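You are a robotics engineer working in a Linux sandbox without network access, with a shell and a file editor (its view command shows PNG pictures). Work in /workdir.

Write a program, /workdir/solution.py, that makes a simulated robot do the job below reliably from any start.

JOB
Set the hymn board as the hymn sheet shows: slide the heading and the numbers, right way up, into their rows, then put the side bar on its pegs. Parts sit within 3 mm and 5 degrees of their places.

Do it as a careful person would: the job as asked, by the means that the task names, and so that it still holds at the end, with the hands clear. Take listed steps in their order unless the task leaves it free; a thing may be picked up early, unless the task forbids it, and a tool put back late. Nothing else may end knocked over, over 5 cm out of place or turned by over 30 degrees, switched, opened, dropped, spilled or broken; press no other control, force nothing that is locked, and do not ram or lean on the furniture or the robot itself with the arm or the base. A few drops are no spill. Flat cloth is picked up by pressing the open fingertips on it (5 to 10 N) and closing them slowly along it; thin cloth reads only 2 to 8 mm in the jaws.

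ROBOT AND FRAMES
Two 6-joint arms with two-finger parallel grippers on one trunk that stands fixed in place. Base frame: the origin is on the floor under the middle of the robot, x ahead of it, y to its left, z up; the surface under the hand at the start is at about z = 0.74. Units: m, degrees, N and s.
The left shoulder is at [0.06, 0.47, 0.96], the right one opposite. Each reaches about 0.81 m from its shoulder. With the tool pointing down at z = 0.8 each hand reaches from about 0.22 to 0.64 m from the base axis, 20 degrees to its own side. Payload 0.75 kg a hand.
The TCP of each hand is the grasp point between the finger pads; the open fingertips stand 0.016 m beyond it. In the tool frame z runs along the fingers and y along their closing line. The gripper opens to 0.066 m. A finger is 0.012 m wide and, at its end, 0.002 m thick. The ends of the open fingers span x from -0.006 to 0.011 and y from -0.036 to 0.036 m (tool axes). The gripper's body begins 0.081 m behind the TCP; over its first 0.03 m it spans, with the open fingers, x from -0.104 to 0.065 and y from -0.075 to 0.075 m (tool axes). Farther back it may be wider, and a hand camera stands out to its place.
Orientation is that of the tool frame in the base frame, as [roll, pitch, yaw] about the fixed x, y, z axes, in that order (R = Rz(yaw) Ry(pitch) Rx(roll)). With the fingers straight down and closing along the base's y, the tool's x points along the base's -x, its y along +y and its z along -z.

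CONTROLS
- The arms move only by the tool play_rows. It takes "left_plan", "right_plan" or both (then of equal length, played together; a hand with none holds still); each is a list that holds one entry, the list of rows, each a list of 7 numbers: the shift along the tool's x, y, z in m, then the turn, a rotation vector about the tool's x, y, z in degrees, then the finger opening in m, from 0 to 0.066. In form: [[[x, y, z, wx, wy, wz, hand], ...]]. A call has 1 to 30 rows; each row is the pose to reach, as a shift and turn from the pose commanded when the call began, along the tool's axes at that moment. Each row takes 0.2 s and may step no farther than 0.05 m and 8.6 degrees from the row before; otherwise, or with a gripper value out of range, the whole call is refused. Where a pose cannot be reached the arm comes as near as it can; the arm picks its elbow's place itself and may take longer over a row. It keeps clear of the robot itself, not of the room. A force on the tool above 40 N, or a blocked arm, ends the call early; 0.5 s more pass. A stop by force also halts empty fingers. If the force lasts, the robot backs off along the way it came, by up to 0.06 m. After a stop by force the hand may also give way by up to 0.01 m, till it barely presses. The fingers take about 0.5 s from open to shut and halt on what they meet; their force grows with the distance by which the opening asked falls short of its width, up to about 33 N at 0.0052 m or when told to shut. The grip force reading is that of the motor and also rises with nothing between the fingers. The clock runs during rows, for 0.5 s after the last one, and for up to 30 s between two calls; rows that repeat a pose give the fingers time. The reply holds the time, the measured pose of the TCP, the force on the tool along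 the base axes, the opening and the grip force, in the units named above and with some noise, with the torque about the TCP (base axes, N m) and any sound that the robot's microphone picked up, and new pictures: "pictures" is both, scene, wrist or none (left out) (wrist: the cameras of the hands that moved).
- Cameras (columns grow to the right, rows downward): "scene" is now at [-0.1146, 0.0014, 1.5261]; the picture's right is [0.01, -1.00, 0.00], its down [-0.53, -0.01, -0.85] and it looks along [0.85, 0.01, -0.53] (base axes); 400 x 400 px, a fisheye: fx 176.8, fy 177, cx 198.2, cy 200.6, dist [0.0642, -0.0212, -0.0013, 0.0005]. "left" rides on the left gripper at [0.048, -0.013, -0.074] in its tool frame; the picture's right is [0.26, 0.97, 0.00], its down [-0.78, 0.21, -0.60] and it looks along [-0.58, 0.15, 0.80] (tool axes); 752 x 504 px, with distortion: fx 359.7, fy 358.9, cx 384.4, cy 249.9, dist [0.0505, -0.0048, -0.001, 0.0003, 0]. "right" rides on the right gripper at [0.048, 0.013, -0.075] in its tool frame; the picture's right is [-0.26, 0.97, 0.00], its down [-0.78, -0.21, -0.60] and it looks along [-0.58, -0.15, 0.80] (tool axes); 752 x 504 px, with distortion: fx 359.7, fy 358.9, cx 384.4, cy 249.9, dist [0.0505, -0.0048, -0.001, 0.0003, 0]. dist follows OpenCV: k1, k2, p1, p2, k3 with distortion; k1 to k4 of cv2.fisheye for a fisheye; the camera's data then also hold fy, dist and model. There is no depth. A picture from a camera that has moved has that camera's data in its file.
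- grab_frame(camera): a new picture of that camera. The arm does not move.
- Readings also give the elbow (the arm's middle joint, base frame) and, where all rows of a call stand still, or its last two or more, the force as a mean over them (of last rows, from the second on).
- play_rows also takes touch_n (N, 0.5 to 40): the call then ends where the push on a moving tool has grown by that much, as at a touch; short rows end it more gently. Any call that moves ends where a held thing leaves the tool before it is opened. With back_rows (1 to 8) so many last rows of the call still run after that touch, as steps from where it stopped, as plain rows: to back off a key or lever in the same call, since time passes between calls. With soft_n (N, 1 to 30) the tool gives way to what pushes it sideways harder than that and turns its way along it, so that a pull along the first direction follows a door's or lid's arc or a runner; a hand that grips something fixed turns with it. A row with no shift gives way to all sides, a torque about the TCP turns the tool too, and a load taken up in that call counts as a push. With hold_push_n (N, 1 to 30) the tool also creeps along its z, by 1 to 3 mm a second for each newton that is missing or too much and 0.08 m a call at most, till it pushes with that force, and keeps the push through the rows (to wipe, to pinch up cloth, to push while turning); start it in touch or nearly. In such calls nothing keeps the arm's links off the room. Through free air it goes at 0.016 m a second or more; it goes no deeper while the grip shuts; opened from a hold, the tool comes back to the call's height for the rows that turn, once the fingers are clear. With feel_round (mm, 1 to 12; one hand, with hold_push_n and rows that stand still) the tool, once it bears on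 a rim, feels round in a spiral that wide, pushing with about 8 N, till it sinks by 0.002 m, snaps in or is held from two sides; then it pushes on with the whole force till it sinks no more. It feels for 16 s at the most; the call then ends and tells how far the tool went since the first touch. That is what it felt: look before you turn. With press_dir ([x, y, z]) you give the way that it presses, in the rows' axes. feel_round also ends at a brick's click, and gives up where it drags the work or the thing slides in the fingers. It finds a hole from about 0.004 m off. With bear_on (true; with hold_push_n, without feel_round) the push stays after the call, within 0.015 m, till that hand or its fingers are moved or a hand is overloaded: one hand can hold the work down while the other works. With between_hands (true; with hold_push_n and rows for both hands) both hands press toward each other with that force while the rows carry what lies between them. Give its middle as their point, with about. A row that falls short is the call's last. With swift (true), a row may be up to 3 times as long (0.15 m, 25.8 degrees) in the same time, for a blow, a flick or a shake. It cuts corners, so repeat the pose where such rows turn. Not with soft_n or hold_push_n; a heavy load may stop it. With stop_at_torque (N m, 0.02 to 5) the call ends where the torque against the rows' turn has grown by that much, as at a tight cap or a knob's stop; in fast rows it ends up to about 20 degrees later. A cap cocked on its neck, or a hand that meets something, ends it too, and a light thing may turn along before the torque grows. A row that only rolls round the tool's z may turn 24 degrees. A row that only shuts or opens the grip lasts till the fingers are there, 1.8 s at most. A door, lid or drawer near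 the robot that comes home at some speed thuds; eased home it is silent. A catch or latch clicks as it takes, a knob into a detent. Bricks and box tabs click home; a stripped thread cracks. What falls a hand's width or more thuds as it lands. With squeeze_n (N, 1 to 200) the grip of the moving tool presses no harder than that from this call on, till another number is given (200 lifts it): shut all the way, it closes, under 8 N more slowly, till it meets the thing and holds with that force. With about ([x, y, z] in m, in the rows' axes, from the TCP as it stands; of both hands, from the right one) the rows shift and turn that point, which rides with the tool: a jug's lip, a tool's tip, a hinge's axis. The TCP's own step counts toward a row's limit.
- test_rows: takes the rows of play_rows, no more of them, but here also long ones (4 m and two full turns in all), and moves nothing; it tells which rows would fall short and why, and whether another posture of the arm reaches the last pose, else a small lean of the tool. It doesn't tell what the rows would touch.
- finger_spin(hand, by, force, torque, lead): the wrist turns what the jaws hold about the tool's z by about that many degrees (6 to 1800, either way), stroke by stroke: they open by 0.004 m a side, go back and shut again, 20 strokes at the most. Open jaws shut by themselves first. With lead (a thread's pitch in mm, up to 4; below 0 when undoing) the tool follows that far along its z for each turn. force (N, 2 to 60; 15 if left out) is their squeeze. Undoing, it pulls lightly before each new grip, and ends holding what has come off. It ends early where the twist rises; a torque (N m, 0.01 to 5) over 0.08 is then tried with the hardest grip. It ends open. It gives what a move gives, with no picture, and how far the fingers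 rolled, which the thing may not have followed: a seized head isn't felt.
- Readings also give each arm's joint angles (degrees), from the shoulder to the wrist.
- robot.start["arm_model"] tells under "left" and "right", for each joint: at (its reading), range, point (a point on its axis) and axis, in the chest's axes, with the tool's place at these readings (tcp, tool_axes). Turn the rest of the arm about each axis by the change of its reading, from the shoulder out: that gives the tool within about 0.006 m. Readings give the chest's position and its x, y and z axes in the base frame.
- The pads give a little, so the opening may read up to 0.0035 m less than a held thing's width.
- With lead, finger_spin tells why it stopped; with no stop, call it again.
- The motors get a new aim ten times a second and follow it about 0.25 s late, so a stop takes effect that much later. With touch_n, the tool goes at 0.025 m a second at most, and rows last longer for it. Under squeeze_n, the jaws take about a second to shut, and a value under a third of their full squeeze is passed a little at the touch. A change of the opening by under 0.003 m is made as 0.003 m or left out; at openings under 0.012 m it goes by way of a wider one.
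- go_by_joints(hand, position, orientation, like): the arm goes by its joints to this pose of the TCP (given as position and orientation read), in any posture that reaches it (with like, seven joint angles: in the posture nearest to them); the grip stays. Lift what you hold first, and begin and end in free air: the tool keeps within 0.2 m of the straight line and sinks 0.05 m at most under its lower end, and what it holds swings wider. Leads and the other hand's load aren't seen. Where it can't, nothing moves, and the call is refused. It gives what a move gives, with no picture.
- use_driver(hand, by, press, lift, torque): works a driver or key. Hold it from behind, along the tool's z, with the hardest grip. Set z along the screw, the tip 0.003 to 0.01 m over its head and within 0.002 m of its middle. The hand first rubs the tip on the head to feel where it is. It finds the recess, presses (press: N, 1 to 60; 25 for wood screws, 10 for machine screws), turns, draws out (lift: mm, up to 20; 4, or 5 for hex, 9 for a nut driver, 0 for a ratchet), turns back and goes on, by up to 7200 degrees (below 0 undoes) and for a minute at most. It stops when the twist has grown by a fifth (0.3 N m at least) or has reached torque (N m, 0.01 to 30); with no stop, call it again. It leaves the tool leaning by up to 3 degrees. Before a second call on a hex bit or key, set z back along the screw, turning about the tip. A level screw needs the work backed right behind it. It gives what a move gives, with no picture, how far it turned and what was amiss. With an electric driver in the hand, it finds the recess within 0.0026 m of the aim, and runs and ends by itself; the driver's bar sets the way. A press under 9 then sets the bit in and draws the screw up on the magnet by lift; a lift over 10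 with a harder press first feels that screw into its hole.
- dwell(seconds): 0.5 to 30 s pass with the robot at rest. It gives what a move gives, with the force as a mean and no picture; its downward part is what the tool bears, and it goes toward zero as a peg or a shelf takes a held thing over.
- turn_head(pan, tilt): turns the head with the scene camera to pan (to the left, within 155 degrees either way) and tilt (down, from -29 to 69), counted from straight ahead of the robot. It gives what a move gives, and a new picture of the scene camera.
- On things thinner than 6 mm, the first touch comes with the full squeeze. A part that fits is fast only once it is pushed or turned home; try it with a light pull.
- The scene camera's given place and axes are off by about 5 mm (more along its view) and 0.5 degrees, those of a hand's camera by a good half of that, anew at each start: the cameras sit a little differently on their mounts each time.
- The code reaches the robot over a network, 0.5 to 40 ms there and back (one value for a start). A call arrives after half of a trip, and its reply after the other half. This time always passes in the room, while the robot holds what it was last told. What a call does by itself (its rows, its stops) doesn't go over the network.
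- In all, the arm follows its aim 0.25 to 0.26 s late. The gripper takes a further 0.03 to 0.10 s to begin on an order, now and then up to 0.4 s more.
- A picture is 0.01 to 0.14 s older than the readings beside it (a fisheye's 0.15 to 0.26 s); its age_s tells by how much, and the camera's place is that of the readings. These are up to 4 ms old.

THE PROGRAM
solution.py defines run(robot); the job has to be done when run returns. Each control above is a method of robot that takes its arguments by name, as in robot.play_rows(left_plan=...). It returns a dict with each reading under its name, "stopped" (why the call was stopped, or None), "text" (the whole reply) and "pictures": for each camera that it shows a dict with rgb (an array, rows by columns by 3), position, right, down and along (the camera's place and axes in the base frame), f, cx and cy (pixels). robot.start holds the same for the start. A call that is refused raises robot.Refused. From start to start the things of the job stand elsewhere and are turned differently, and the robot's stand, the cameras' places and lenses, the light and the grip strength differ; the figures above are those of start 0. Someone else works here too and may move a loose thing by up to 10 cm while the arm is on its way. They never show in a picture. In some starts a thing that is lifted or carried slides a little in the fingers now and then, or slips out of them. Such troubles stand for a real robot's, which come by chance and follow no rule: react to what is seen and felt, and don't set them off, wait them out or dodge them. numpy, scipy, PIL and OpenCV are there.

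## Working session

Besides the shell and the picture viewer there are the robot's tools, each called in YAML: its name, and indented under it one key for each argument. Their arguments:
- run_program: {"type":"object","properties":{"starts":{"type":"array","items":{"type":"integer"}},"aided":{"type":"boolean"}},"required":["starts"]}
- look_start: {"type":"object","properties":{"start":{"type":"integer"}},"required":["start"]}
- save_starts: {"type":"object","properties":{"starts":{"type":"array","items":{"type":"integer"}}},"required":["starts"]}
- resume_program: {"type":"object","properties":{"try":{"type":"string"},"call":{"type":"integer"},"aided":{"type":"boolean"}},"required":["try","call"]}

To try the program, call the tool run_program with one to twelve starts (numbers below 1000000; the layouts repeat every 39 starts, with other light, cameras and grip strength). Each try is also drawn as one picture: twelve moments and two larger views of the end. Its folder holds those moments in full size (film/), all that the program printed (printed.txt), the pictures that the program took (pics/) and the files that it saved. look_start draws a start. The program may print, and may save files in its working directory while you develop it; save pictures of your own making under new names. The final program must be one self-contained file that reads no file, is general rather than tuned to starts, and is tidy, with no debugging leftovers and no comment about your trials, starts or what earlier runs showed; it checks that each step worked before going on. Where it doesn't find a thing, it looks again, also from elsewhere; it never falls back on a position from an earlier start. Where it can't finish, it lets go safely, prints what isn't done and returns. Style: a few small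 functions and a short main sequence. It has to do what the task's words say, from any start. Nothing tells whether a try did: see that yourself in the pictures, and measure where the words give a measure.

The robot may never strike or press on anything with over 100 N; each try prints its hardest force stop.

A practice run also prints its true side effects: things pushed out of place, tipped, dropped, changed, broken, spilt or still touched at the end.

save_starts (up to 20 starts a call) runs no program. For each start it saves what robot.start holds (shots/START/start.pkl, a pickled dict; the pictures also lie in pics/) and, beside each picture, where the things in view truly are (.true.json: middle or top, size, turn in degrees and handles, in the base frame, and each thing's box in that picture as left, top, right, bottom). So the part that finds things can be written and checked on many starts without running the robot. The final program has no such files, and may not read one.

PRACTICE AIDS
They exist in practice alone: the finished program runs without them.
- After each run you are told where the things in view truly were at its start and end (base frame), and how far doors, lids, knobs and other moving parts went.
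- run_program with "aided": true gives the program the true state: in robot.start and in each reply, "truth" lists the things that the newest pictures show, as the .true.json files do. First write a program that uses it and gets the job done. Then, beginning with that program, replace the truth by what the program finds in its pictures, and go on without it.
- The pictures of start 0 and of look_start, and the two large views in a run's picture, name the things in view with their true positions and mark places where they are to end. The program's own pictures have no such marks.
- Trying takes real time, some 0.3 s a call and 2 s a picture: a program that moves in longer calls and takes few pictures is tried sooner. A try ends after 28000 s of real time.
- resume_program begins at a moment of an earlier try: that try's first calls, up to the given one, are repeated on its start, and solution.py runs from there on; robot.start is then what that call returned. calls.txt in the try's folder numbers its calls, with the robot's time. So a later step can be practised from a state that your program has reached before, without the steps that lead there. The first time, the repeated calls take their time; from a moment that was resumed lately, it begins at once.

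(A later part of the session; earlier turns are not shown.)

```bash
cd /workdir && cat src/c_see.py src/d_arm.py
```

```text
# ---------------------------------------------------------------- pictures

# How far a guess may be off: along its x, y, z and about them.
LOOSE, ROUGH, NEAR, CLOSE = (15, 15, 15, 6, 6, 5), (10, 10, 8, 3, 3, 3), (4, 4, 3, 3, 3, 3), (3, 3, 1.5, 0.5, 0.5, 1)


def camera_pose(picture):
    pose = shift(*np.array(picture["position"]) * 1000)
    axes = np.array([picture["right"], picture["down"], picture["along"]]).T
    pose[:3, :3] = Rotation.from_matrix(axes).as_matrix()
    return pose


class Shot:
    """A picture, the pose of its camera and the things that are known to stand in its view."""

    def __init__(self, picture, pose, cover=()):
        self.lens, self.pose, self.cover = picture, pose, list(cover)
        self.image = cv2.GaussianBlur(picture["rgb"].astype(np.float32), (0, 0), 0.6)

    def project(self, points):
        local, lens = apply(inv(self.pose), points), self.lens
        x, y = np.moveaxis(local[..., :2] / np.maximum(local[..., 2:], 1e-3), -1, 0)
        square = x * x + y * y
        if lens["model"] == "fisheye":
            angle = np.arctan(np.sqrt(square))
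            scale = angle * np.polyval([*lens["dist"][::-1], 1], angle ** 2) / np.sqrt(square + 1e-12)
            x, y = x * scale, y * scale
        else:
            k1, k2, p1, p2, k3 = lens["dist"]
            square = np.minimum(square, 3.0)
            scale = np.polyval([k3, k2, k1, 1], square)
            x, y = (x * scale + 2 * p1 * x * y + p2 * (square + 2 * x * x),
                    y * scale + 2 * p2 * x * y + p1 * (square + 2 * y * y))
        return np.stack([lens["f"] * x + lens["cx"], lens["fy"] * y + lens["cy"]], -1)

    def in_view(self, points, cover=()):
        """Which points lie in the picture with nothing known in front of them."""
        pixels = self.project(points)
        seen = ((pixels > 4) & (pixels < np.array(self.image.shape[1::-1]) - 5)).all(-1)
        for shape, pose in self.cover + list(cover):
            eye = apply(inv(pose), self.pose[:3, 3])
            seen[seen] = shape.cast(eye, apply(inv(pose), points[seen]) - eye)[0] > 1
        return seen

    def sample(self, pixels):
        pixels = pixels.astype(np.float32)
        return cv2.remap(self.image, pixels[..., 0], pixels[..., 1], cv2.INTER_LINEAR)

    def flat_view(self, plane, half, step):
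        """The picture on the xy plane of a pose: columns along its x, rows along its y."""
        return self.sample(self.project(apply(plane, grid(half, step))))


def visible_edges(shot, shape, pose, cover):
    """The shape's edge points that should show: place, normal in the picture, colour contrast (zero if unknown)."""
    eye = apply(inv(pose), shot.pose[:3, 3])
    rays = shape.points - eye
    rim = np.flatnonzero(((shape.side_a * rays).sum(1) < 0) != ((shape.side_b * rays).sum(1) < 0))
    rim = rim[shot.in_view(apply(pose, shape.points[rim]))]
    outward = unit(np.cross(shape.tangents[rim], rays[rim]))
    outward *= np.sign((outward * (shape.side_a + shape.side_b)[rim]).sum(1))[:, None]
    pixel = outward * np.linalg.norm(rays[rim], axis=1, keepdims=True) / shot.lens["f"]
    hits = [shape.cast(eye, rays[rim] + pixel * across) for across in (-2, -0.2, 0.2, 2)]
    tones = [np.where(np.isinf(depth), BACKGROUND, shape.tones[number]) for depth, number in hits]
    clear = (hits[1][1] == shape.owner[rim]) & (tones[0] == tones[1]) & (tones[1] != tones[2]) & (tones[2] == tones[3])
    rows = np.c_[shape.points[rim], shape.tangents[rim], outward, tones[1], tones[2]][clear]
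    rows = np.r_[rows, shape.marks]
    for across in (-0.8, 0.8):
        rows = rows[shot.in_view(apply(pose, rows[:, :3] + across * rows[:, 6:9]), cover)]
    here, ahead, outside = (shot.project(apply(pose, rows[:, :3] + 0.1 * by)) for by in (0, rows[:, 3:6], rows[:, 6:9]))
    normals = unit(ahead - here)[:, ::-1] * [1, -1]
    normals *= np.sign((normals * (outside - here)).sum(1))[:, None]
    inner, outer = rows[:, 9:].astype(int).T
    known = (inner != BROWN) | (outer != BACKGROUND)
    return rows[:, :3], normals, unit(COLOURS[outer] - COLOURS[inner]) * known[:, None]


def seek_edges(shot, pixels, normals, contrast, reach):
    """How far along each normal the picture shows an edge of that contrast, and whether it shows one."""
    steps = np.arange(-reach - 1, reach + 1.1, 0.5)
    lines = pixels[:, None] + steps[:, None] * normals[:, None]
    colours = sum(shot.sample(lines + along * normals[:, None, ::-1] * [1, -1]) for along in (-1.5, 0, 1.5)) / 3
    change, steps = (colours[:, 3:] - colours[:, :-3]) / 1.5, steps[:-3] + 0.75
    rise = np.where(contrast.any(1)[:, None], (change * contrast[:, None]).sum(-1), np.linalg.norm(change, axis=-1))
    best = np.clip((rise * np.exp(-0.5 * (steps / reach) ** 2)).argmax(1), 1, len(steps) - 2)
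    before, peak, after = (rise[np.arange(len(rise)), best + k] for k in (-1, 0, 1))
    found = (peak >= np.maximum(before, after)) & (peak > 4)
    return steps[best] + 0.25 * (before - after) / np.minimum(before - 2 * peak + after, -1e-6), found


class Fit:
    """A shape laid onto the edges of a picture, starting from a guess that is good to about `doubt`.

    pose: where it lies. share: the part of its visible edges that the picture bears out.
    weight: the information matrix of the pose, for a twist in the shape's own frame.
    """

    def __init__(self, shot, shape, guess, doubt, reach, cover=(), offset=(0, 0, 0)):
        self.pose, self.share, self.count, self.weight = guess @ shift(*offset), 0.0, 0, np.zeros((6, 6))
        prior = np.diag(1.0 / np.square(doubt))
        for reach in np.r_[np.geomspace(reach, 2.5, 2 + round(reach / 5)), 2.5]:
            points, normals, contrast = visible_edges(shot, shape, self.pose, cover)
            if len(points) < 20:
                self.share, self.count = 0.0, 0
                return

            def across(pose):
                return (shot.project(apply(pose, points)) * normals).sum(1)

            gap, found = seek_edges(shot, shot.project(apply(self.pose, points)), normals, contrast, reach)
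            edges = across(self.pose) + gap
            slopes = np.stack([across(self.pose @ twist(0.01 * e)) - across(self.pose) for e in np.eye(6)], 1) / 0.01
            for scale in (reach / 2, reach / 3, reach / 4, reach / 5):
                miss = edges - across(self.pose)
                trust = found / (1 + (miss / scale) ** 2) ** 1.5 / (scale ** 2 * 4)
                self.weight = slopes.T @ (slopes * trust[:, None])
                pull = slopes.T @ (trust * miss) - prior @ untwist(inv(guess) @ self.pose)
                self.pose = self.pose @ twist(np.linalg.solve(self.weight + prior, pull))
            good = found & (np.abs(edges - across(self.pose)) < 1.0)
            self.share, self.count = good.mean(), good.sum()


def fit_round(shot, shape, guess, doubt, spread, enough, cover=()):
    """The best of the fits that start ever farther from the guess, until one has `enough` for its share."""
    fits = []
    for offset in sorted(grid((spread, spread), 5.0).reshape(-1, 3), key=np.linalg.norm):
        fits.append(Fit(shot, shape, guess, doubt, 14, cover, offset))
        if fits[-1].share > enough:
            break
    return max(fits, key=lambda fit: fit.count * fit.share)


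def likely_places(shot, shape, guess, spread, swing, wrong, step=3.0):
    """Level poses within `spread` and `swing` of the guess, those first that look most like the shape."""
    model, plane = cv2.GaussianBlur(shape.top_view(step), (0, 0), 1.0), raised(guess, RAIL_TOP)
    half = [spread + np.hypot(*model.shape[:2]) * step / 2] * 2
    view, points = shot.flat_view(plane, half, step), apply(plane, grid(half, step))
    seen = shot.in_view(points.reshape(-1, 3)).reshape(view.shape[:2])
    view[~seen] = view[seen].mean(0) if seen.any() else 0
    view, places = cv2.GaussianBlur(view, (0, 0), 0.8), []
    for angle in np.arange(-swing, swing + 1, 3.0):
        turned = cv2.warpAffine(view, cv2.getRotationMatrix2D([len(view) // 2] * 2, angle, 1), view.shape[:2])
        score = cv2.matchTemplate(turned, model, cv2.TM_CCOEFF_NORMED)
        offsets = grid((np.array(score.shape[::-1]) // 2) * step, step)
        score[np.linalg.norm(offsets, axis=-1) > spread] = -1
        peaks = (score == cv2.dilate(score, np.ones((9, 9)))) & (score > 0.15)
        places += [(value, guess @ turn("z", angle) @ shift(*at)) for value, at in zip(score[peaks], offsets[peaks])]
    distinct = []
    for _, pose in sorted((place for place in places if not wrong(place[1])), key=lambda place: -place[0])[:60]:
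        if all(np.linalg.norm(untwist(inv(other) @ pose)) > 15 for other in distinct):
            distinct.append(pose)
    return distinct


def gold_lines(shot, plane, half, step=0.7):
    """The thin gold lines on a dark ground in a plane: a frame along each, and its length."""
    view, points = shot.flat_view(plane, half, step), grid(half, step)[..., :2]
    disc = cv2.getStructuringElement(cv2.MORPH_ELLIPSE, (11, 11))
    red, green, blue = np.moveaxis(view, -1, 0)
    yellow = cv2.morphologyEx(np.minimum(red, green) - blue, cv2.MORPH_TOPHAT, disc)
    gold = ((yellow > np.maximum(0.5 * cv2.dilate(yellow, disc), 0.22 * green + 4)) & (green > 0.68 * red)
            & (cv2.morphologyEx(green.copy(), cv2.MORPH_OPEN, disc) < 0.7 * green))
    _, labels, boxes, _ = cv2.connectedComponentsWithStats(gold.astype(np.uint8))
    lines = []
    for number in np.flatnonzero(boxes[1:, 4] > 12) + 1:
        blob = points[labels == number]
        spread, axes = np.linalg.eigh(np.cov(blob.T))
        width, length = np.sqrt(12 * np.abs(spread))
        if 6 < length < 75 and width < min(5.5, length / 2.5):
            angle = np.degrees(np.arctan(axes[1, 1] / (axes[0, 1] + 1e-9)))
            lines.append((plane @ shift(*blob.mean(0)) @ turn("z", angle), length))
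    return lines


def read_face(shot, pose):
    """The white digit on a card as a unit vector, set to a standard place, size and slant."""
    white = shot.flat_view(pose @ shift(0, 4, 3), (16, 19), 0.5).min(-1)
    white = white - np.percentile(white, 25)
    brightest = np.maximum(cv2.dilate(white, np.ones((9, 9))), 0.5 * np.percentile(white, 98))
    _, labels, boxes, _ = cv2.connectedComponentsWithStats((white > 0.5 * brightest).astype(np.uint8))
    ink = (labels == np.argmax(np.r_[0, boxes[1:, 4]])).astype(np.float32)
    where = np.argwhere(ink)
    slant = np.linalg.cholesky(np.cov(where.T, bias=True) + np.eye(2))
    rows, columns = np.moveaxis(grid((2.4, 2.4), 0.1)[..., 1::-1] @ slant.T + where.mean(0), -1, 0).astype(np.float32)
    face = cv2.GaussianBlur(cv2.remap(ink, columns, rows, cv2.INTER_LINEAR), (0, 0), 1.5).ravel()
    return unit(face - face.mean())


class Part:
    """A card or the side bar and where it was seen last. A card is also known by what is printed on it."""

    def __init__(self, shape, pose, shot=None):
        self.shape, self.pose, self.printing, self.learnt = shape, pose, shape, 0.8
        self.missed, self.leans_tried = None, []
        self.face = read_face(shot, pose) if shape is NUMBER else None
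        if shot:
            self.learn(shot)

    def alike(self, other):
        return self.face @ other.face > 0.9

    def shows_at(self, shot, pose):
        return self.face is None or self.face @ read_face(shot, pose) > 0.86

    def learn(self, shot):
        """Notes the edges of the print, which show alike on any ground, unlike the card's dark outline."""
        face, half = self.pose @ shift(z=3), self.shape.size[:2] / 2 - 3
        green = cv2.GaussianBlur(shot.flat_view(face, half, 0.25)[..., 1], (0, 0), 1.0)
        slope = np.stack(np.gradient(green)[::-1] + (0 * green,), -1)
        slope *= 1000 / np.linalg.norm(slope, axis=-1).max()
        edge = cv2.Canny(*(slope[..., k].astype(np.int16) for k in (0, 1)), 250, 350, L2gradient=True) > 0
        points, darker = grid(half, 0.25)[edge][::3] + [0, 0, 3], -unit(slope[edge][::3])
        marks = np.c_[points, np.cross([0, 0, 1], darker), darker, np.tile([GOLD, BLACK], (len(points), 1))]
        self.printing = Shape([(BLACK, self.shape.corners[0])], np.inf, marks[shot.in_view(apply(self.pose, points))])

    def fit(self, shot, guess, doubt, spread, cover=()):
        """The fits of the print and of the outline; the part may be nearer or farther than it seems at first."""
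        first = fit_round(shot, self.printing, guess, doubt, spread, 0.85, cover)
        outline = Fit(shot, self.shape, first.pose if first.share > 0.5 else guess, doubt, 12, cover)
        ray = unit(outline.pose[:3, 3] - shot.pose[:3, 3])
        fits = [Fit(shot, self.printing, shift(*depth * ray) @ outline.pose, doubt, 7, cover) for depth in (0, -5, 5, 10)]
        return max([first] + fits, key=lambda fit: fit.count), outline


def card_guesses(shot, near, shape):
    """Poses for cards of this shape on the gold lines round a point of the table."""
    return [line @ turn("z", angle) @ shift(0, -GOLD_LINE, -3)
            for line, length in gold_lines(shot, shift(*near[:2], TABLE + RAIL_TOP), (280, 280))
            if 0.7 < length / (shape.size[0] / 2) < 1.3 for angle in (0, 180)]


def bar_guesses(shot, near):
    """Poses for the side bar on pairs of dark spots in brown wood that lie about as far apart as its holes."""
    plane, eye = shift(*near[:2], TABLE + RAIL_TOP), shot.pose[:3, 3]
    view = shot.flat_view(plane, (260, 260), 1.0)
    around = cv2.morphologyEx(view, cv2.MORPH_CLOSE, cv2.getStructuringElement(cv2.MORPH_ELLIPSE, (15, 15)))
    dark = (view[..., 0] < 0.55 * around[..., 0]) & (around[..., 0] > 1.25 * around[..., 1])
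    _, _, boxes, middles = cv2.connectedComponentsWithStats(dark.astype(np.uint8))
    spots = [apply(plane, [*middle - 260, 0]) for box, middle in zip(boxes, middles) if box[4] > 15 and max(box[2:4]) < 14]
    pairs = [(a, b, 2 * PEG_SPAN / np.linalg.norm(b - a)) for a, b in itertools.combinations(spots, 2)]
    return [shift(*eye + scale * ((a + b) / 2 - eye)) @ turn("z", np.degrees(np.arctan2(*(b - a)[1::-1])) - 90)
            @ shift(z=-BAR.size[2]) for a, b, scale in pairs if 0.82 < scale < 1.06]


def spot_cards(shot, near, shape):
    """The cards of this shape that lie level, free and in full view."""
    fits = [Fit(shot, shape, guess, LOOSE, 8) for guess in card_guesses(shot, near, shape)]
    face = grid(shape.size[:2] / 2 - 4, 2).reshape(-1, 3) + [0, 0, 3]
    return [Part(shape, fit.pose, shot) for fit in fits if fit.share > 0.83 and fit.pose[2, 2] > 0.99
            and shot.in_view(apply(fit.pose, face)).mean() > (0.97 if shape is NUMBER else 0.8)]


def read_tiles(shot, plane):
    """The digits in the sheet's picture of the board, in reading order; none unless all of them show."""
    lines = [(inv(plane) @ line, length) for line, length in gold_lines(shot, plane, (300, 140))]
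    lines = [(line, length) for line, length in lines if abs(yaw_of(line)) < 25]
    usual = np.median([length for _, length in lines] or [0])
    spots = np.array([line[:3, 3] for line, length in lines if 0.65 < length / usual < 1.5])
    if len(spots) != 3 * (len(ROWS) - 1):
        return []
    slope = np.tan(np.radians(np.median([yaw_of(line) for line, _ in lines])))
    rows = spots[np.argsort(slope * spots[:, 0] - spots[:, 1])].reshape(-1, 3, 3)
    rows = np.array([row[np.argsort(row[:, 0])] for row in rows])
    tiles = np.tile(np.eye(4), (len(spots), 1, 1))
    for column, vectors in ((0, np.gradient(rows, axis=1) / 39), (1, np.gradient(rows, axis=0) / -PITCH), (3, rows)):
        tiles[:, :3, column] = vectors.reshape(-1, 3)
    return [read_face(shot, plane @ tile @ shift(0, -GOLD_LINE, -3)) for tile in tiles]


# ---------------------------------------------------------------- arms

UPPER_ARM, FOREARM, HAND, ELBOW_SET = np.hypot(60, 300), 300.0, 200.0, np.degrees(np.arctan2(60, 300))
DOWN = turn("x", 180)


def joint_frames(side, q):
    frames = [shift(60, 470 * side, 960) @ turn("z", -side * q[0])]
    for link in (turn("y", q[1]), shift(60, 0, 300) @ turn("y", q[2] - 90), turn("x", -side * q[3]),
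                 shift(FOREARM) @ turn("y", q[4]), turn("x", -side * q[5]), shift(HAND) @ turn("y", 90)):
        frames.append(frames[-1] @ link)
    return frames


def forward(side, q):
    return joint_frames(side, q)[-1]


def inverse(side, pose):
    """The joint angles for a tool pose; beyond reach, those of the stretched arm."""
    wrist = apply(pose, [0, 0, -HAND]) - [60, 470 * side, 960]
    bend = np.arccos(min(1.0, (wrist @ wrist - UPPER_ARM ** 2 - FOREARM ** 2) / (2 * UPPER_ARM * FOREARM)))
    shoulder = (np.arctan2(np.hypot(*wrist[:2]), wrist[2])
                - np.arctan2(FOREARM * np.sin(bend), UPPER_ARM + FOREARM * np.cos(bend)))
    q = np.degrees([-side * np.arctan2(wrist[1], wrist[0]), shoulder, bend]) + [0, -ELBOW_SET, ELBOW_SET]
    rest = turn("y", 90 - q[1] - q[2]) @ turn("z", side * q[0]) @ pose @ turn("y", -90)
    roll, pitch, spin = np.degrees([np.arctan2(rest[1, 0], -rest[2, 0]), np.arccos(np.clip(rest[0, 0], -1, 1)),
                                    np.arctan2(rest[0, 1], rest[0, 2])])
    return np.r_[q, -side * roll, pitch, -side * spin]


def gravity_load(side, q):
    """About how much the arm's own weight twists each joint, in N m."""
    frames = joint_frames(side, q)
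    masses = [(1, apply(frames[1], [20, 0, 180]), 0.8), (2, apply(frames[2], [190, 0, 0]), 0.75),
              (5, apply(frames[6], [-10, 0, -100]), 0.8)]
    axes = [-side * frames[0][:3, 2], frames[1][:3, 1], frames[2][:3, 1],
            -side * frames[3][:3, 0], frames[4][:3, 1], -side * frames[5][:3, 0]]
    return np.array([sum(np.cross(at - frames[j][:3, 3], [0, 0, -0.00981 * kg]) @ axes[j]
                         for link, at, kg in masses if link >= j) for j in range(6)])


def tool_angles(pose):
    return Rotation.from_matrix((pose @ DOWN)[:3, :3]).as_euler("ZYX", degrees=True)


def hand_pose(heading, lean):
    """A tool at the origin whose camera side faces `heading` and whose fingers lean that way by `lean`."""
    return turn("z", heading) @ turn("y", -lean) @ DOWN


def grip_on(heading, lean, x=0.0, y=0.0, z=0.0):
    """A tool whose fingertips stand over (x, y) with their lowest edge at height z."""
    hand = hand_pose(heading, lean)
    tips = apply(hand, [[TIP_X[0], 0, TIP_Z], [TIP_X[1], 0, TIP_Z]])
    middle = tips[0] + np.clip(0.5 - lean / 100, 0.15, 0.85) * (tips[1] - tips[0])
    return shift(x - middle[0], y - middle[1], z - tips[:, 2].min()) @ hand


class Arm:
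    """One arm. It makes up for sag and friction in its joints and for the errors of their readings."""

    SAG = np.array([0, 0.155, 0.14, 0.15, 0.15, 0])
    FRICTION = np.array([0.15, 0.15, 0.1, 0.15, 0.15, 0.18])
    LOAD_FRICTION = np.array([0, 0.085, 0.08, 0.05, 0.05, 0])
    BULK = np.array([[x, y, z] for x in (-104, 65) for y in (-30, 30) for z in (-81, -111)]
                    + [[0, 75, -81], [0, -75, -81], [0, 58, -55], [0, -58, -55], [-22, 0, -45], [22, 0, -45]])

    def __init__(self, robot, name):
        self.robot, self.name, self.side = robot, name, 1 if name == "left" else -1
        self.error, self.drift, self.asked, self.fence = np.zeros(6), np.zeros(6), 66.0, np.inf
        self.note(robot.start)
        self.stated_mount = inv(forward(self.side, self.q)) @ camera_pose(robot.start["pictures"][name])
        self.mount, self.base, self.command, self.other = self.stated_mount, np.eye(4), None, None
        self.park = shift(330, 480 * self.side, 980) @ hand_pose(60 * self.side, 0)

    def note(self, reply):
        pose = shift(*np.array(reply[self.name + "_position"]) * 1000)
        pose[:3, :3] = Rotation.from_euler("xyz", reply[self.name + "_orientation"], degrees=True).as_matrix()
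        self.q, self.opening = inverse(self.side, pose), reply[self.name + "_grip_width"] * 1000
        self.force = np.array(reply[self.name + "_contact_force"])

    @property
    def pose(self):
        return self.tool(self.q)

    def wrist(self, pose):
        """Where the wrist lies for a tool pose, counted from the shoulder."""
        return apply(pose, [0, 0, -HAND]) - apply(self.base, [60, 470 * self.side, 960])

    def tool(self, q):
        return self.base @ forward(self.side, q + self.error)

    def joints(self, pose):
        return inverse(self.side, inv(self.base) @ pose) - self.error

    def strain(self, *poses):
        """How near the worst of the poses comes to the joints' limits or to what stands about; endless if too near."""
        worst = 0.0
        for pose in poses:
            q, (x, y, z) = self.joints(pose), apply(pose, self.BULK).T
            joints = (65 - q[2]) / 40, (44 - q[2]) / 8, np.max((np.abs(q[2:] - [80, 0, 68, 0]) - [60, 58, 43, 156]) / 4)
            room = np.max([np.minimum(TRUNK_FRONT - x, TRUNK_TOP - z) + 10, TABLE + BOARD_TOP + 15 - z]) / 4
            aside = np.max(np.minimum(self.side * y - self.fence, 870 - z)) / 10
            worst = max(worst, *joints, room, aside)
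        return worst if worst < 3 else np.inf

    def lead(self, q, way):
        """How far the command must lie ahead of each joint that moves the given way (-1, 0 or 1)."""
        load = gravity_load(self.side, q)
        return self.drift - self.SAG * load + way * (self.FRICTION + self.LOAD_FRICTION * np.abs(load))

    def sync(self):
        """Gives the arm its own place, with the elbow bent, as an absolute command from which later rows count."""
        q = np.where(np.arange(6) == 2, np.maximum(self.q, 30), self.q)
        q[1] -= (q[2] - self.q[2]) / 2
        self.command = forward(self.side, q + self.lead(q, 0))
        angles = Rotation.from_matrix(self.command[:3, :3]).as_euler("xyz", degrees=True)
        try:
            self.note(self.robot.go_by_joints(hand=self.name, position=(self.command[:3, 3] / 1000).tolist(),
                                              orientation=angles.tolist(), like=np.insert(q, 2, 0).tolist()))
        except self.robot.Refused as refusal:
            print("the arm stays as it is:", refusal)

    def play(self, commands, **options):
        """Sends joint commands as rows, with more rows in between where a step would be too long."""
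        way = [self.command]
        for q in commands:
            last, step = way[-1], untwist(inv(way[-1]) @ forward(self.side, q))
            parts = 1 + int(max(np.linalg.norm(step[:3]) / 48, np.linalg.norm(step[3:]) / 8.3))
            way += [last @ twist(step * (k + 1) / parts) for k in range(parts)]
        for first in range(1, len(way), 30):
            poses = way[first:first + 30]
            rows = [[*(untwist(inv(self.command) @ pose) / [1000, 1000, 1000, 1, 1, 1]).tolist(), self.asked / 1000]
                    for pose in poses]
            try:
                reply = self.robot.play_rows(**{self.name + "_plan": [rows]}, pictures="none", **options)
            except self.robot.Refused as refusal:
                raise Trouble(f"the {self.name} arm's move was refused: {refusal}")
            self.command = poses[-1]
            self.note(reply)
            if reply["stopped"]:
                self.sync()
                self.other.sync()
                raise Trouble(f"the {self.name} arm was stopped: {reply['stopped']}")

    def follow(self, path):
        """Moves through joint angles, one set a row; returns the way that each joint went last."""
        commands, way = [], np.zeros(6)
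        for before, q, after in zip([self.q] + path, path, path[1:] + path[-1:]):
            way = np.where(np.abs(after - before) > 0.02, np.sign(after - before), way)
            commands.append(q + self.lead(q, way))
        self.play(commands + commands[-1:])
        return way

    def in_reach(self, pose, reach):
        """The pose, drawn toward the shoulder if its wrist lies farther from that than `reach`."""
        wrist = self.wrist(pose)
        return shift(*unit(wrist[:2]) * min(0, np.sqrt(reach ** 2 - wrist[2] ** 2) - np.hypot(*wrist[:2]))) @ pose

    def line(self, start, end, speed):
        """Joint angles along a smoothly timed move. The wrist turns the way its range allows, upright if it is empty."""
        angles, goal = tool_angles(start), tool_angles(end)
        spin = self.joints(end) - self.joints(start)
        goal[0] += 360 * round((self.side * (spin[5] - spin[0]) - goal[0] + angles[0]) / 360)
        travel, upright = end[:3, 3] - start[:3, 3], self.asked > 0 and abs(goal[0] - angles[0]) > 60
        reach = max(595, *(np.linalg.norm(self.wrist(pose)) for pose in (start, end)))
        count = int(max(np.linalg.norm(travel) / speed * 5, np.linalg.norm(goal - angles) / 4.5, 2)) + 1
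        path = []
        for part in (1 - np.cos(np.pi * np.arange(1, count + 1) / count)) / 2:
            yaw, *tilt = angles + part * (goal - angles)
            pitch, roll = np.array(tilt) * (1 - upright * np.sin(np.pi * part))
            pose = shift(*start[:3, 3] + part * travel) @ turn("z", yaw) @ turn("y", pitch) @ turn("x", roll) @ DOWN
            path.append(self.joints(self.in_reach(pose, min(reach, 604))))
        return path

    def slide(self, *poses, speed=30):
        """Moves through poses that may touch the work, or lie a little inside it."""
        corners = (self.pose,) + poses
        return self.follow([q for start, end in zip(corners, corners[1:]) for q in self.line(start, end, speed)])

    def move(self, *poses, speed=110):
        """Moves through free air, checks the arrival and learns how far the joints trail their commands."""
        for _ in range(2):
            start, way = self.q, self.slide(*poses, speed=speed)
            miss = self.joints(poses[-1]) - self.q
            if np.linalg.norm(poses[-1][:3, 3] - self.pose[:3, 3]) < 12 and np.abs(miss).max() < 4:
                self.drift += 0.15 * (way * (self.q - start) > 0.5) * np.clip(miss, -0.5, 0.5)
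                return
            self.sync()
            poses = poses[-1:]
        raise Trouble(f"the {self.name} arm did not get where it was sent")

    def shove(self, goal):
        """Slides a load along the table, sending the command on by as much as the soft joints leave the hand behind."""
        beyond = np.zeros(2)
        for _ in range(3):
            self.slide(shift(*beyond) @ goal, speed=35)
            lag = goal[:2, 3] - self.pose[:2, 3]
            note("  lag", goal[:3, 3] - self.pose[:3, 3], self.force)
            if np.linalg.norm(lag) < 5:
                return
            beyond = np.clip(beyond + lag, -32, 32)

    def travel(self, goal):
        """Goes up, across and down to a pose."""
        start, goal = self.pose, self.in_reach(goal, 601)
        if np.linalg.norm(untwist(inv(start) @ goal)) < 8:
            return
        level, corners = np.clip(max(start[2, 3], goal[2, 3]), 816, 880), []
        if np.linalg.norm(goal[:2, 3] - start[:2, 3]) > 20 or np.linalg.norm(untwist(inv(start) @ goal)[3:]) > 10:
            corners = [self.in_reach(raised(pose, level - pose[2, 3]), 601) for pose in (start, goal) if pose[2, 3] < level - 2]
        self.move(*corners, goal, speed=150)

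    def settle(self, pose, within, frame, points=((3, 0, TIP_Z),), tries=20):
        """Nudges points of the tool to where `pose` has them, within so many mm along the axes of `frame`.

        The joints stick and slip, so each nudge moves as few of them as will do.
        """
        def miss_at(q):
            now = self.tool(q)
            return np.r_[np.ravel((apply(pose, points) - apply(now, points)) @ frame[:3, :3] / within),
                         untwist(inv(now) @ pose)[3:] / 0.7]

        for _ in range(tries):
            miss = miss_at(self.q)
            if np.abs(miss).max() < 1 or np.linalg.norm((pose - self.pose)[:3, 3]) > 12:
                break
            slopes = np.stack([miss - miss_at(self.q + 0.1 * e) for e in np.eye(6)], 1) / 0.1
            choices = [np.linalg.lstsq(slopes * used, miss, rcond=None)[0] * used
                       for used in itertools.product((0, 1), repeat=6) if any(used)]
            nudge = min(choices, key=lambda c: np.sum((miss - slopes @ c) ** 2) + 0.35 * np.count_nonzero(c))
            way, command, rest = np.sign(nudge), inverse(self.side, self.command), self.q + self.lead(self.q, 0)
            play = self.lead(self.q, 1) - self.lead(self.q, 0)
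            slack = np.clip(way * (command - rest), 0.9 * play, play + 0.5)
            goal = rest + way * (slack + np.clip(np.abs(nudge), 0.06, 1.5))
            before = self.q
            self.play([(command + goal) / 2, goal, goal])
            trace("nudge", self.name, before, nudge, command - rest, goal - rest, self.q - before, self.asked)
        return np.abs(miss_at(self.q)).max() < 1

    def grip(self, opening, **options):
        self.asked = opening
        self.play([inverse(self.side, self.command)] * 4, **options)

    def look(self):
        picture = self.robot.grab_frame(camera=self.name)["pictures"][self.name]
        self.q = inverse(self.side, camera_pose(picture) @ inv(self.stated_mount))
        return Shot(picture, self.pose @ self.mount, [(finger_cover(self.opening), self.pose)])
```

```bash
cd /workdir && cat src/e_survey.py src/f_plan.py
```

```text
# ---------------------------------------------------------------- survey

TOP_VIEWS = (0, 25), (20, 25), (-20, 25), (170, 0), (150, -15), (135, -30)
TEST_VIEWS = ((0, 20, 200), (40, 0, 180), (150, -20, 200), (80, -5, 170), (-20, 30, 160), (-80, 15, 200),
              (-25, 5, 230), (115, -25, 200), (185, -30, 190), (140, 0, 190), (-100, 30, 170))


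class Scene:
    """The arms, where the board is and was at first, and the cards that are set in it."""

    def __init__(self, robot):
        self.robot, self.arms = robot, [Arm(robot, "left"), Arm(robot, "right")]
        self.arms[0].other, self.arms[1].other = self.arms[::-1]
        self.board = self.origin = None
        self.filled, self.model = {}, BOARD

    def go(self, arm, pose):
        """Brings one hand to a pose, with the other one out of the way."""
        arm.other.travel(arm.other.park)
        arm.travel(pose)

    def suggestions(self, shape):
        """Places within reach where the head's camera seems to show the shape, as the head looks about."""
        for pan in (0, 25, -25):
            for arm in self.arms:
                arm.travel(arm.park)
            self.robot.turn_head(pan=pan, tilt=50)
            self.robot.dwell(seconds=0.5)
            picture = self.robot.grab_frame(camera="scene")["pictures"]["scene"]
            places = likely_places(Shot(picture, camera_pose(picture)), shape, shift(480, 0, TABLE), 680,
                                   90 if shape is BAR else 180, lambda pose: not 240 < pose[0, 3] < 740)
            yield from places[:3]

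    def hover(self, point, distance, views=TOP_VIEWS):
        """Brings a hand's camera to look at a point, and gives that arm, if any can do so."""
        for (heading, lean), arm in itertools.product(views, sorted(self.arms, key=lambda arm: -arm.side * point[1])):
            pose = view_pose(arm, point, heading * arm.side, lean, distance)
            if np.isfinite(arm.strain(pose)):
                arm.asked = 66
                self.go(arm, pose)
                return arm

    def view(self, point, distance=280, views=TOP_VIEWS):
        arm = self.hover(point, distance, views)
        return arm and arm.look()

    def views_round(self, *points):
        """Pictures of these points of the table, then of places ever farther round them."""
        for radius, count in ((0, 1), (90, 4), (190, 8)):
            for k, point in itertools.product(range(count), points):
                near = apply(shift(*point[:2], TABLE + FLOOR) @ turn("z", 360 * k / count), [radius, 0, 0])
                shot = self.view(near) if near[0] > 230 else None
                if shot:
                    yield shot, near


def view_pose(arm, point, heading, lean, distance):
    """The tool pose from which the camera has `point` in the clear part of its picture."""
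    hand = hand_pose(heading, lean)
    return shift(*point - apply(hand @ arm.stated_mount, distance * unit(np.array([0, -0.2, 1])))) @ hand


def best_fit(shot, shape, guess, spread, swing, wrong=lambda pose: False):
    """The best fit at the likely places round a guess, or a row farther, if any has enough of an outline."""
    def best_of(poses):
        fits = [fit for fit in (Fit(shot, shape, pose, ROUGH, 20) for pose in poses) if fit.count > 100]
        return max((fit for fit in fits if not wrong(fit.pose)), key=lambda fit: fit.share * fit.count, default=None)

    guesses = [guess] + likely_places(shot, shape, guess, spread, swing, wrong)[:4]
    if shape is BAR:
        guesses += [pose @ turn("y", roll) for pose in bar_guesses(shot, guess[:3, 3]) for roll in (0, -15, 15)]
    best = best_of(guesses)
    return best_of(best.pose @ shift(0, y) for y in (0, -PITCH, PITCH)) if best and spread > PITCH else best


def solve_errors(arm, sightings, board):
    """Joint errors and camera mount that put the board in one level place in all pictures."""
    doubt = np.r_[0.5, 0.5, 0.5, 1.5, 1.5, 1.5, 0.3, 0.3, 0.3, 0.2, 0.2, 0.2, 100, 100, 0.5, 30]

    def misfit(x):
        place = board @ twist([*x[12:15], 0, 0, x[15]])
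        misses = [root @ untwist(inv(forward(arm.side, q + x[:6]) @ arm.mount @ twist(x[6:12]) @ seen) @ place)
                  for q, seen, root in sightings]
        return np.r_[np.ravel(misses), x / doubt]

    best = least_squares(misfit, np.r_[arm.error, np.zeros(10)], loss="soft_l1", x_scale=np.minimum(doubt, 2))
    note("solve", best.x, np.abs(best.fun).max())
    return best.x[:6], arm.mount @ twist(best.x[6:12]), levelled(board @ twist([*best.x[12:15], 0, 0, best.x[15]]), TABLE)


def calibrate(scene, arm, board):
    """Learns a hand's camera mount from its fingertips, and its joint errors from views of the board."""
    sightings, tips_seen, aim = [], 0.0, board[:3, 3] + [-90, 50 * arm.side, RAIL_TOP]
    for heading, lean, distance in TEST_VIEWS:
        pose = view_pose(arm, aim, heading * arm.side, lean, distance)
        if len(sightings) == 6 or np.isinf(arm.strain(pose)):
            continue
        scene.go(arm, pose)
        shot = arm.look()
        tips = Fit(Shot(shot.lens, arm.stated_mount), fingertips(arm.opening), np.eye(4), (4, 3, 4, 0.25, 0.25, 0.25), 25)
        if tips.share > tips_seen:
            tips_seen, arm.mount = tips.share, inv(tips.pose) @ arm.stated_mount
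        shot.pose = arm.pose @ arm.mount
        fit = best_fit(shot, BOARD, board, 30 if sightings else 90, 9)
        note("calib", arm.name, heading, lean, "tips", tips.share, untwist(tips.pose), "board", *([fit.share, fit.count, fit.pose] if fit else []))
        if fit and fit.share > 0.55:
            spread = np.linalg.inv(fit.weight + 1e-6 * np.eye(6)) + np.diag([0.3, 0.3, 0.3, 0.08, 0.08, 0.08]) ** 2
            sightings.append((arm.q, inv(shot.pose) @ fit.pose, np.linalg.cholesky(np.linalg.inv(spread)).T))
            arm.error, mount, board = solve_errors(arm, sightings, levelled(fit.pose, TABLE))
    if len(sightings) < 3:
        raise Trouble(f"the {arm.name} hand does not see the board")
    arm.mount = mount
    return board


def meet_board(scene):
    """Finds the board, calibrates both arms on it and makes them agree on where it is."""
    for guess in scene.suggestions(BOARD):
        try:
            left, right = scene.arms
            scene.board = scene.origin = calibrate(scene, left, guess)
            right.base = scene.board @ inv(calibrate(scene, right, scene.board))
            note("board", scene.board, right.base)
            if np.linalg.norm(apply(right.base, scene.board[:3, 3]) - scene.board[:3, 3]) < 40:
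                return
            right.base = np.eye(4)
        except Trouble as trouble:
            print(trouble)
    raise Trouble("the board was not found")


def collect_cards(scene):
    """Looks to both sides of the board until it has seen a heading and enough numbers."""
    cards = []
    for shot, near in scene.views_round(*(scene.board[:3, 3] + [0, 240 * side, 0] for side in (1, -1))):
        for card in spot_cards(shot, near, HEADING) + spot_cards(shot, near, NUMBER):
            if all(np.linalg.norm(card.pose[:2, 3] - other.pose[:2, 3]) > 25 for other in cards):
                cards.append(card)
                note("card", card.shape.size[0], card.pose)
        headings, numbers = ([card for card in cards if card.shape is shape] for shape in (HEADING, NUMBER))
        if headings and len(numbers) >= 3 * (len(ROWS) - 1):
            return headings[0], numbers
    raise Trouble("some of the cards were not found")


def read_sheet(scene, numbers):
    """Reads the sheet behind the board; gives a sample card for each of its digits, in reading order."""
    for aside, distance in ((-110, 300), (-170, 300), (-50, 300), (-110, 380), (30, 340), (-240, 340)):
        plane = shift(*scene.board[:2, 3] + [255, aside], TABLE + 110) @ turn("z", -90) @ turn("x", 70)
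        shot = scene.view(plane[:3, 3], distance, ((180, -45), (165, -45), (150, -45), (180, -35), (150, -35)))
        tiles = read_tiles(shot, plane) if shot else []
        note("tiles", len(tiles))
        if tiles:
            likeness = np.array(tiles) @ np.array([card.face for card in numbers]).T
            slots, chosen = linear_sum_assignment(-likeness)
            note("likeness", likeness[slots, chosen], chosen, likeness.max(1) - likeness[slots, chosen])
            if likeness[slots, chosen].min() > 0.9:
                return [numbers[k] for k in chosen]
    raise Trouble("the hymn sheet could not be read")


def find_again(scene, shape, last, wrong=lambda pose: False, cover=()):
    """Finds the board or the bar: where it was seen last, where the head's camera suggests, or round about."""
    bar = shape is BAR
    known = [] if last is None else [levelled(last, np.clip(last[2, 3], TABLE, TABLE + FLOOR * bar))]
    about = [scene.origin @ shift(x, y) for y in (0, -90, 70) for x in (-420, 420, -210, 210, 0)]
    for guess in itertools.filterfalse(wrong, itertools.chain(known, scene.suggestions(shape), about)):
        # Close to the robot its trunk hides the near end, so the far end has to be in the picture.
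        aim = guess[:3, 3] + [np.clip(480 - guess[0, 3], 0, 45), 0, RAIL_TOP]
        for shot in filter(None, (scene.view(aim, distance) for distance in (280, 340))):
            shot.cover += cover
            fit = best_fit(shot, shape, guess, 110, 45 if bar else 15, wrong)
            note("find", guess, *([fit.share, fit.count, fit.pose] if fit else []))
            if fit and fit.share > (0.65 if bar else 0.5):
                return fit.pose
    raise Trouble(f"the {'side bar' if bar else 'board'} was not found")


def find_bar(scene, last):
    """The side bar, which is not to be mistaken for the bar that is fixed to the board."""
    fixed = scene.board @ shift(-BAR_SEAT[0, 3], BAR_SEAT[1, 3])
    pose = find_again(scene, BAR, last, lambda pose: np.all(np.abs(inv(fixed) @ pose)[:2, 3] < (25, 160)))
    return pose @ turn("z", 0 if pose[:3, 0] @ scene.board[:3, 0] > 0 else 180)


def find_card(scene, card):
    """A loose card like this one, as near as may be to where that was seen last."""
    def is_set(pose):
        x, y, z = (inv(scene.board) @ pose)[:3, 3]
        return z < LIP_TOP and any(abs(y - row) < 6 and HOME < x < span[1] - 10 for row, span in scene.filled.items())

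    def distance(pose):
        return np.linalg.norm(pose[:2, 3] - card.pose[:2, 3])

    for tries, (shot, near) in enumerate(scene.views_round(card.pose[:3, 3])):
        fits = [card.fit(shot, guess, LOOSE, 0)[0] for guess in card_guesses(shot, near, card.shape)]
        note("twins", *(x for fit in fits if fit.share > 0.5 for x in (fit.share, fit.pose)))
        twins = [fit.pose for fit in fits if fit.share > 0.65 and not is_set(fit.pose) and card.shows_at(shot, fit.pose)]
        if any(distance(pose) < 115 + 60 * tries for pose in twins):
            return min(twins, key=distance)
    raise Trouble("a card was not found again")


# ---------------------------------------------------------------- choosing hands and grips

# How awkward each lean of the hand is: leaning back, its camera sees the work ever more from the side.
LEANS = {20: 0.0, 12: 0.1, 26: 0.1, 31: 0.3, 4: 0.2, -4: 0.4, -12: 0.7, -20: 1.0, -28: 1.5, -36: 2.2, -42: 3.0}
# Leaning fingertips slip over a rail, the more so where cards leave little of it to hook.
HOOK_LEANS = {0: 0.0, 10: 0.1, -10: 0.3, 20: 1.0, -20: 1.5}
RELAY_COST = 2.5

# The tool in the part's frame, the part's width between the fingers, and whether it can be set with that grip.
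Grip = namedtuple("Grip", "cost lean hold width sets")
# A part's poses on the board: for a last look, for the aim, and down into its place; how near it has to come to the
# aim and to the last pose; and how much lower its left end hangs, till that meets the board and it swivels level.
Way = namedtuple("Way", "poses within arrived dip", defaults=[0])


def grips_for(shape):
    if shape is BAR:
        return [Grip(cost + max(lean, 0) / 40, lean, turn("z", heading) @ grip_on(0, lean, -15, 0, 7), 49, True)
                for lean, cost in LEANS.items() for heading in (90, -90)]
    if shape is HEADING:
        return [Grip(cost, lean, grip_on(heading, lean, x), 52, heading == 0) for lean, cost in LEANS.items()
                for heading, x in ((0, 15), (0, 30), (0, 46), (180, 15), (180, -20))]
    return [Grip(cost + 0.3 * (width == 52), lean, grip_on(heading, lean), width, width == 38)
            for lean, cost in LEANS.items() for heading, width in ((0, 52), (90, 38), (180, 52), (270, 38))]


def way_in(shape, row):
    if shape is BAR:
        poses = [shift(x, 0, z) @ BAR_SEAT for x, z in ((0.3, 29), (0.3, 15), (0.3, -3), (5, -4), (1, -4))]
        return Way(poses, (0.5, 0.5, 1.5), (5, 12, 6.7))
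    if shape is HEADING:
        poses = [shift(x, row, FLOOR + z) for x, z in ((125, 32), (123, 18), (123, 10), (104, -1))]
        return Way(poses, (2.0, 0.6, 1.5), (8, 1.4, 6), 14)
    return Way([shift(81, row, FLOOR + z) for z in (18, 4, -1.5)], (1.5, 0.5, 1.5), (7, 1.3, 6))


def dipped(hold, way):
    """The hold on the heading once it has swivelled level."""
    x = apply(hold, [3, 0, TIP_Z])[0]
    return shift(x) @ turn("y", -np.degrees(way.dip / (x + HEADING.size[0] / 2))) @ shift(-x) @ hold


def supported(scene, pose, margin=0):
    """Whether the table is known to lie under a pose: as it did under the board's near end at first."""
    return pose[0, 3] > scene.origin[0, 3] - 160 + margin


def relays(scene, board, shape):
    """Places on top of the board's lips where a part can be left for the other hand, or for another grip."""
    if shape is BAR:
        places = [shift(x, BAR_SEAT[1, 3] + y * PITCH, LIP_TOP) for x in (-15, 10, 35) for y in (-1.5, -0.5, 0.5, 1.5)]
    else:
        places = [shift(x, y, LIP_TOP) @ turn("z", angle) for y in np.minimum(RAILS[1:], RAILS[-1] - 1.5)
                  for x in ((-20, 10, 38) if shape is NUMBER else (5, 20)) for angle in (0, 180)]
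    return [place for place in places
            if supported(scene, board @ place) and (board @ place)[0, 3] - shape.size[1] / 2 > TRUNK_FRONT]


def pick_costs(scene, grips, pose):
    """For each hand and grip, how awkward it is to hold a part in this pose."""
    return np.array([[grip.cost + arm.strain(pose @ grip.hold) for grip in grips] for arm in scene.arms])


def entry_costs(scene, grips, board, way):
    """For each hand and grip, how awkward it is to bring the part down its way."""
    def cost(arm, grip):
        return grip.cost + arm.strain(*(board @ pose @ dipped(grip.hold, way) for pose in way.poses[1:]))

    return np.array([[1.5 * cost(arm, grip) if grip.sets else np.inf for grip in grips] for arm in scene.arms])


def next_leg(scene, board, part, way):
    """The cost of the best route to the part's place, and the hand, grip and way for its first leg."""
    grips = grips_for(part.shape)
    shunned = [4 * (grip.width == part.missed) + 0.25 * part.leans_tried.count(grip.lean) for grip in grips]
    here = pick_costs(scene, grips, part.pose) + shunned
    there = entry_costs(scene, grips, board, way)
    routes = [((here + there).min(), here + there, way)]
    for place in relays(scene, board, part.shape) if routes[0][0] > here.min() + RELAY_COST + there.min() else ():
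        stop = pick_costs(scene, grips, board @ place)
        cost = (here + stop).min() + RELAY_COST + (stop + there).min()
        routes.append((cost, here + stop, Way([raised(place, z) for z in (20, 5, -1.5)], (2.5, 2.5, 2), (8, 4, 8))))
    cost, first, way = min(routes, key=lambda route: route[0])
    arm, grip = np.unravel_index(first.argmin(), first.shape)
    return cost, scene.arms[arm], grips[grip], way


def best_stroke(scene, start, end, leans=LEANS):
    """The cost, hand and posture for moving two fingertips, set along x, from one pose to another."""
    hands = [(cost, grip_on(heading, lean)) for lean, cost in leans.items() for heading in (90, -90)]
    return min(((cost + arm.strain(start @ hand, end @ hand), arm, hand) for arm in scene.arms for cost, hand in hands),
               key=lambda stroke: stroke[0])


def pusher(x, row, opening):
    """Fingertips that push a row: the right one behind the card's edge, while the left one rides on its face."""
    return shift(x, row, FLOOR + 1.1) @ turn("y", np.degrees(1.9 / opening)) @ shift(-opening / 2)


def best_push(scene, board, row, edge, stop):
    """The cost, hand, posture, opening and end for pushing a card's right edge to `stop`, or part of that way."""
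    opening, stop = (62, EDGE - 14) if edge > EDGE else (23, stop)
    start = board @ pusher(edge + 4, row, opening)
    pushes = [(*best_stroke(scene, start, board @ pusher(end, row, opening)), opening, end)
              for end in (stop, stop + 25, stop + 45) if end < max(edge - 12, stop + 1)]
    return min(pushes, key=lambda push: push[0] + (push[4] - stop) / 30)


def best_hook(scene, goal):
    """The cost, hand, row, tool pose on the board and end for sliding the board to a goal, or part of that way."""
    travel, hooks = (goal - scene.board)[:2, 3], []
    for row, part in itertools.product(ROWS, (1, 0.6, 0.3)):
        hook = shift(-8, row + 9 * np.sign(travel @ scene.board[:2, 1]), (RAIL_TOP if row in scene.filled else FLOOR) - 5)
        start = scene.board @ hook
        end = shift(*4 * unit(travel) + (part - 1) * travel) @ levelled(goal, scene.board[2, 3]) @ hook
        if supported(scene, start) and supported(scene, end):
            leans = {lean: cost * (5 if row in scene.filled else 1) for lean, cost in HOOK_LEANS.items()}
            cost, arm, hand = best_stroke(scene, start, shift(*25 * unit(travel)) @ end, leans)
            hooks.append((cost + 2 * (row in scene.filled) + 5 * (1 - part), arm, row, hook @ hand, end @ hand))
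    return min(hooks, key=lambda hook: hook[0], default=[np.inf] * 5)


def place_to_work(scene, card, row):
    """Where the board has to lie for a row to be in easy reach: where it is, or nearer than at first."""
    def cost(board):
        edges = way.poses[-1][0, 3] + card.shape.size[0] / 2, 70
        return max(entry_costs(scene, grips_for(card.shape), board, way).min(),
                   *(best_push(scene, board, row, edge, 43)[0] for edge in edges))

    way, places, best = way_in(card.shape, row), [], (np.inf, scene.board)
    for pull in range(0, 151, 15):
        board = scene.origin @ shift(0, -np.sign(scene.origin[0, 1]) * pull)
        places.append((cost(shift(8) @ board) + 0.7 + (pull / 110) ** 2, board))
    for effort, board in sorted([(cost(scene.board), scene.board)] + places, key=lambda place: place[0]):
        if effort < best[0] and supported(scene, board @ shift(0, row), 8 * (board is not scene.board)):
            effort += max(0, next_leg(scene, board, card, way)[0] - 7)
            best = (effort, board) if effort < best[0] else best
    return best[1]


def too_far(scene, board, heading, limit):
    """Whether the heading's route costs more than `limit`, and would be easier if it were drawn nearer."""
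    return (heading.pose[0, 3] > 540 and np.isfinite(best_stroke(scene, heading.pose @ shift(0, 35), heading.pose)[0])
            and next_leg(scene, board, heading, way_in(HEADING, ROWS[0]))[0] > limit)


def heading_must_wait(scene, heading, numbers):
    """Whether loose numbers are in the heading's way, as it is drawn nearer or as it sticks out of its row."""
    board = place_to_work(scene, heading, ROWS[0])
    end = board @ shift(HEADING.size[0] + 20, ROWS[0])
    return (too_far(scene, board, heading, 6.5)
            or any(np.all(np.abs(inv(end) @ card.pose)[:2, 3] < (70, 72)) for card in numbers))
```

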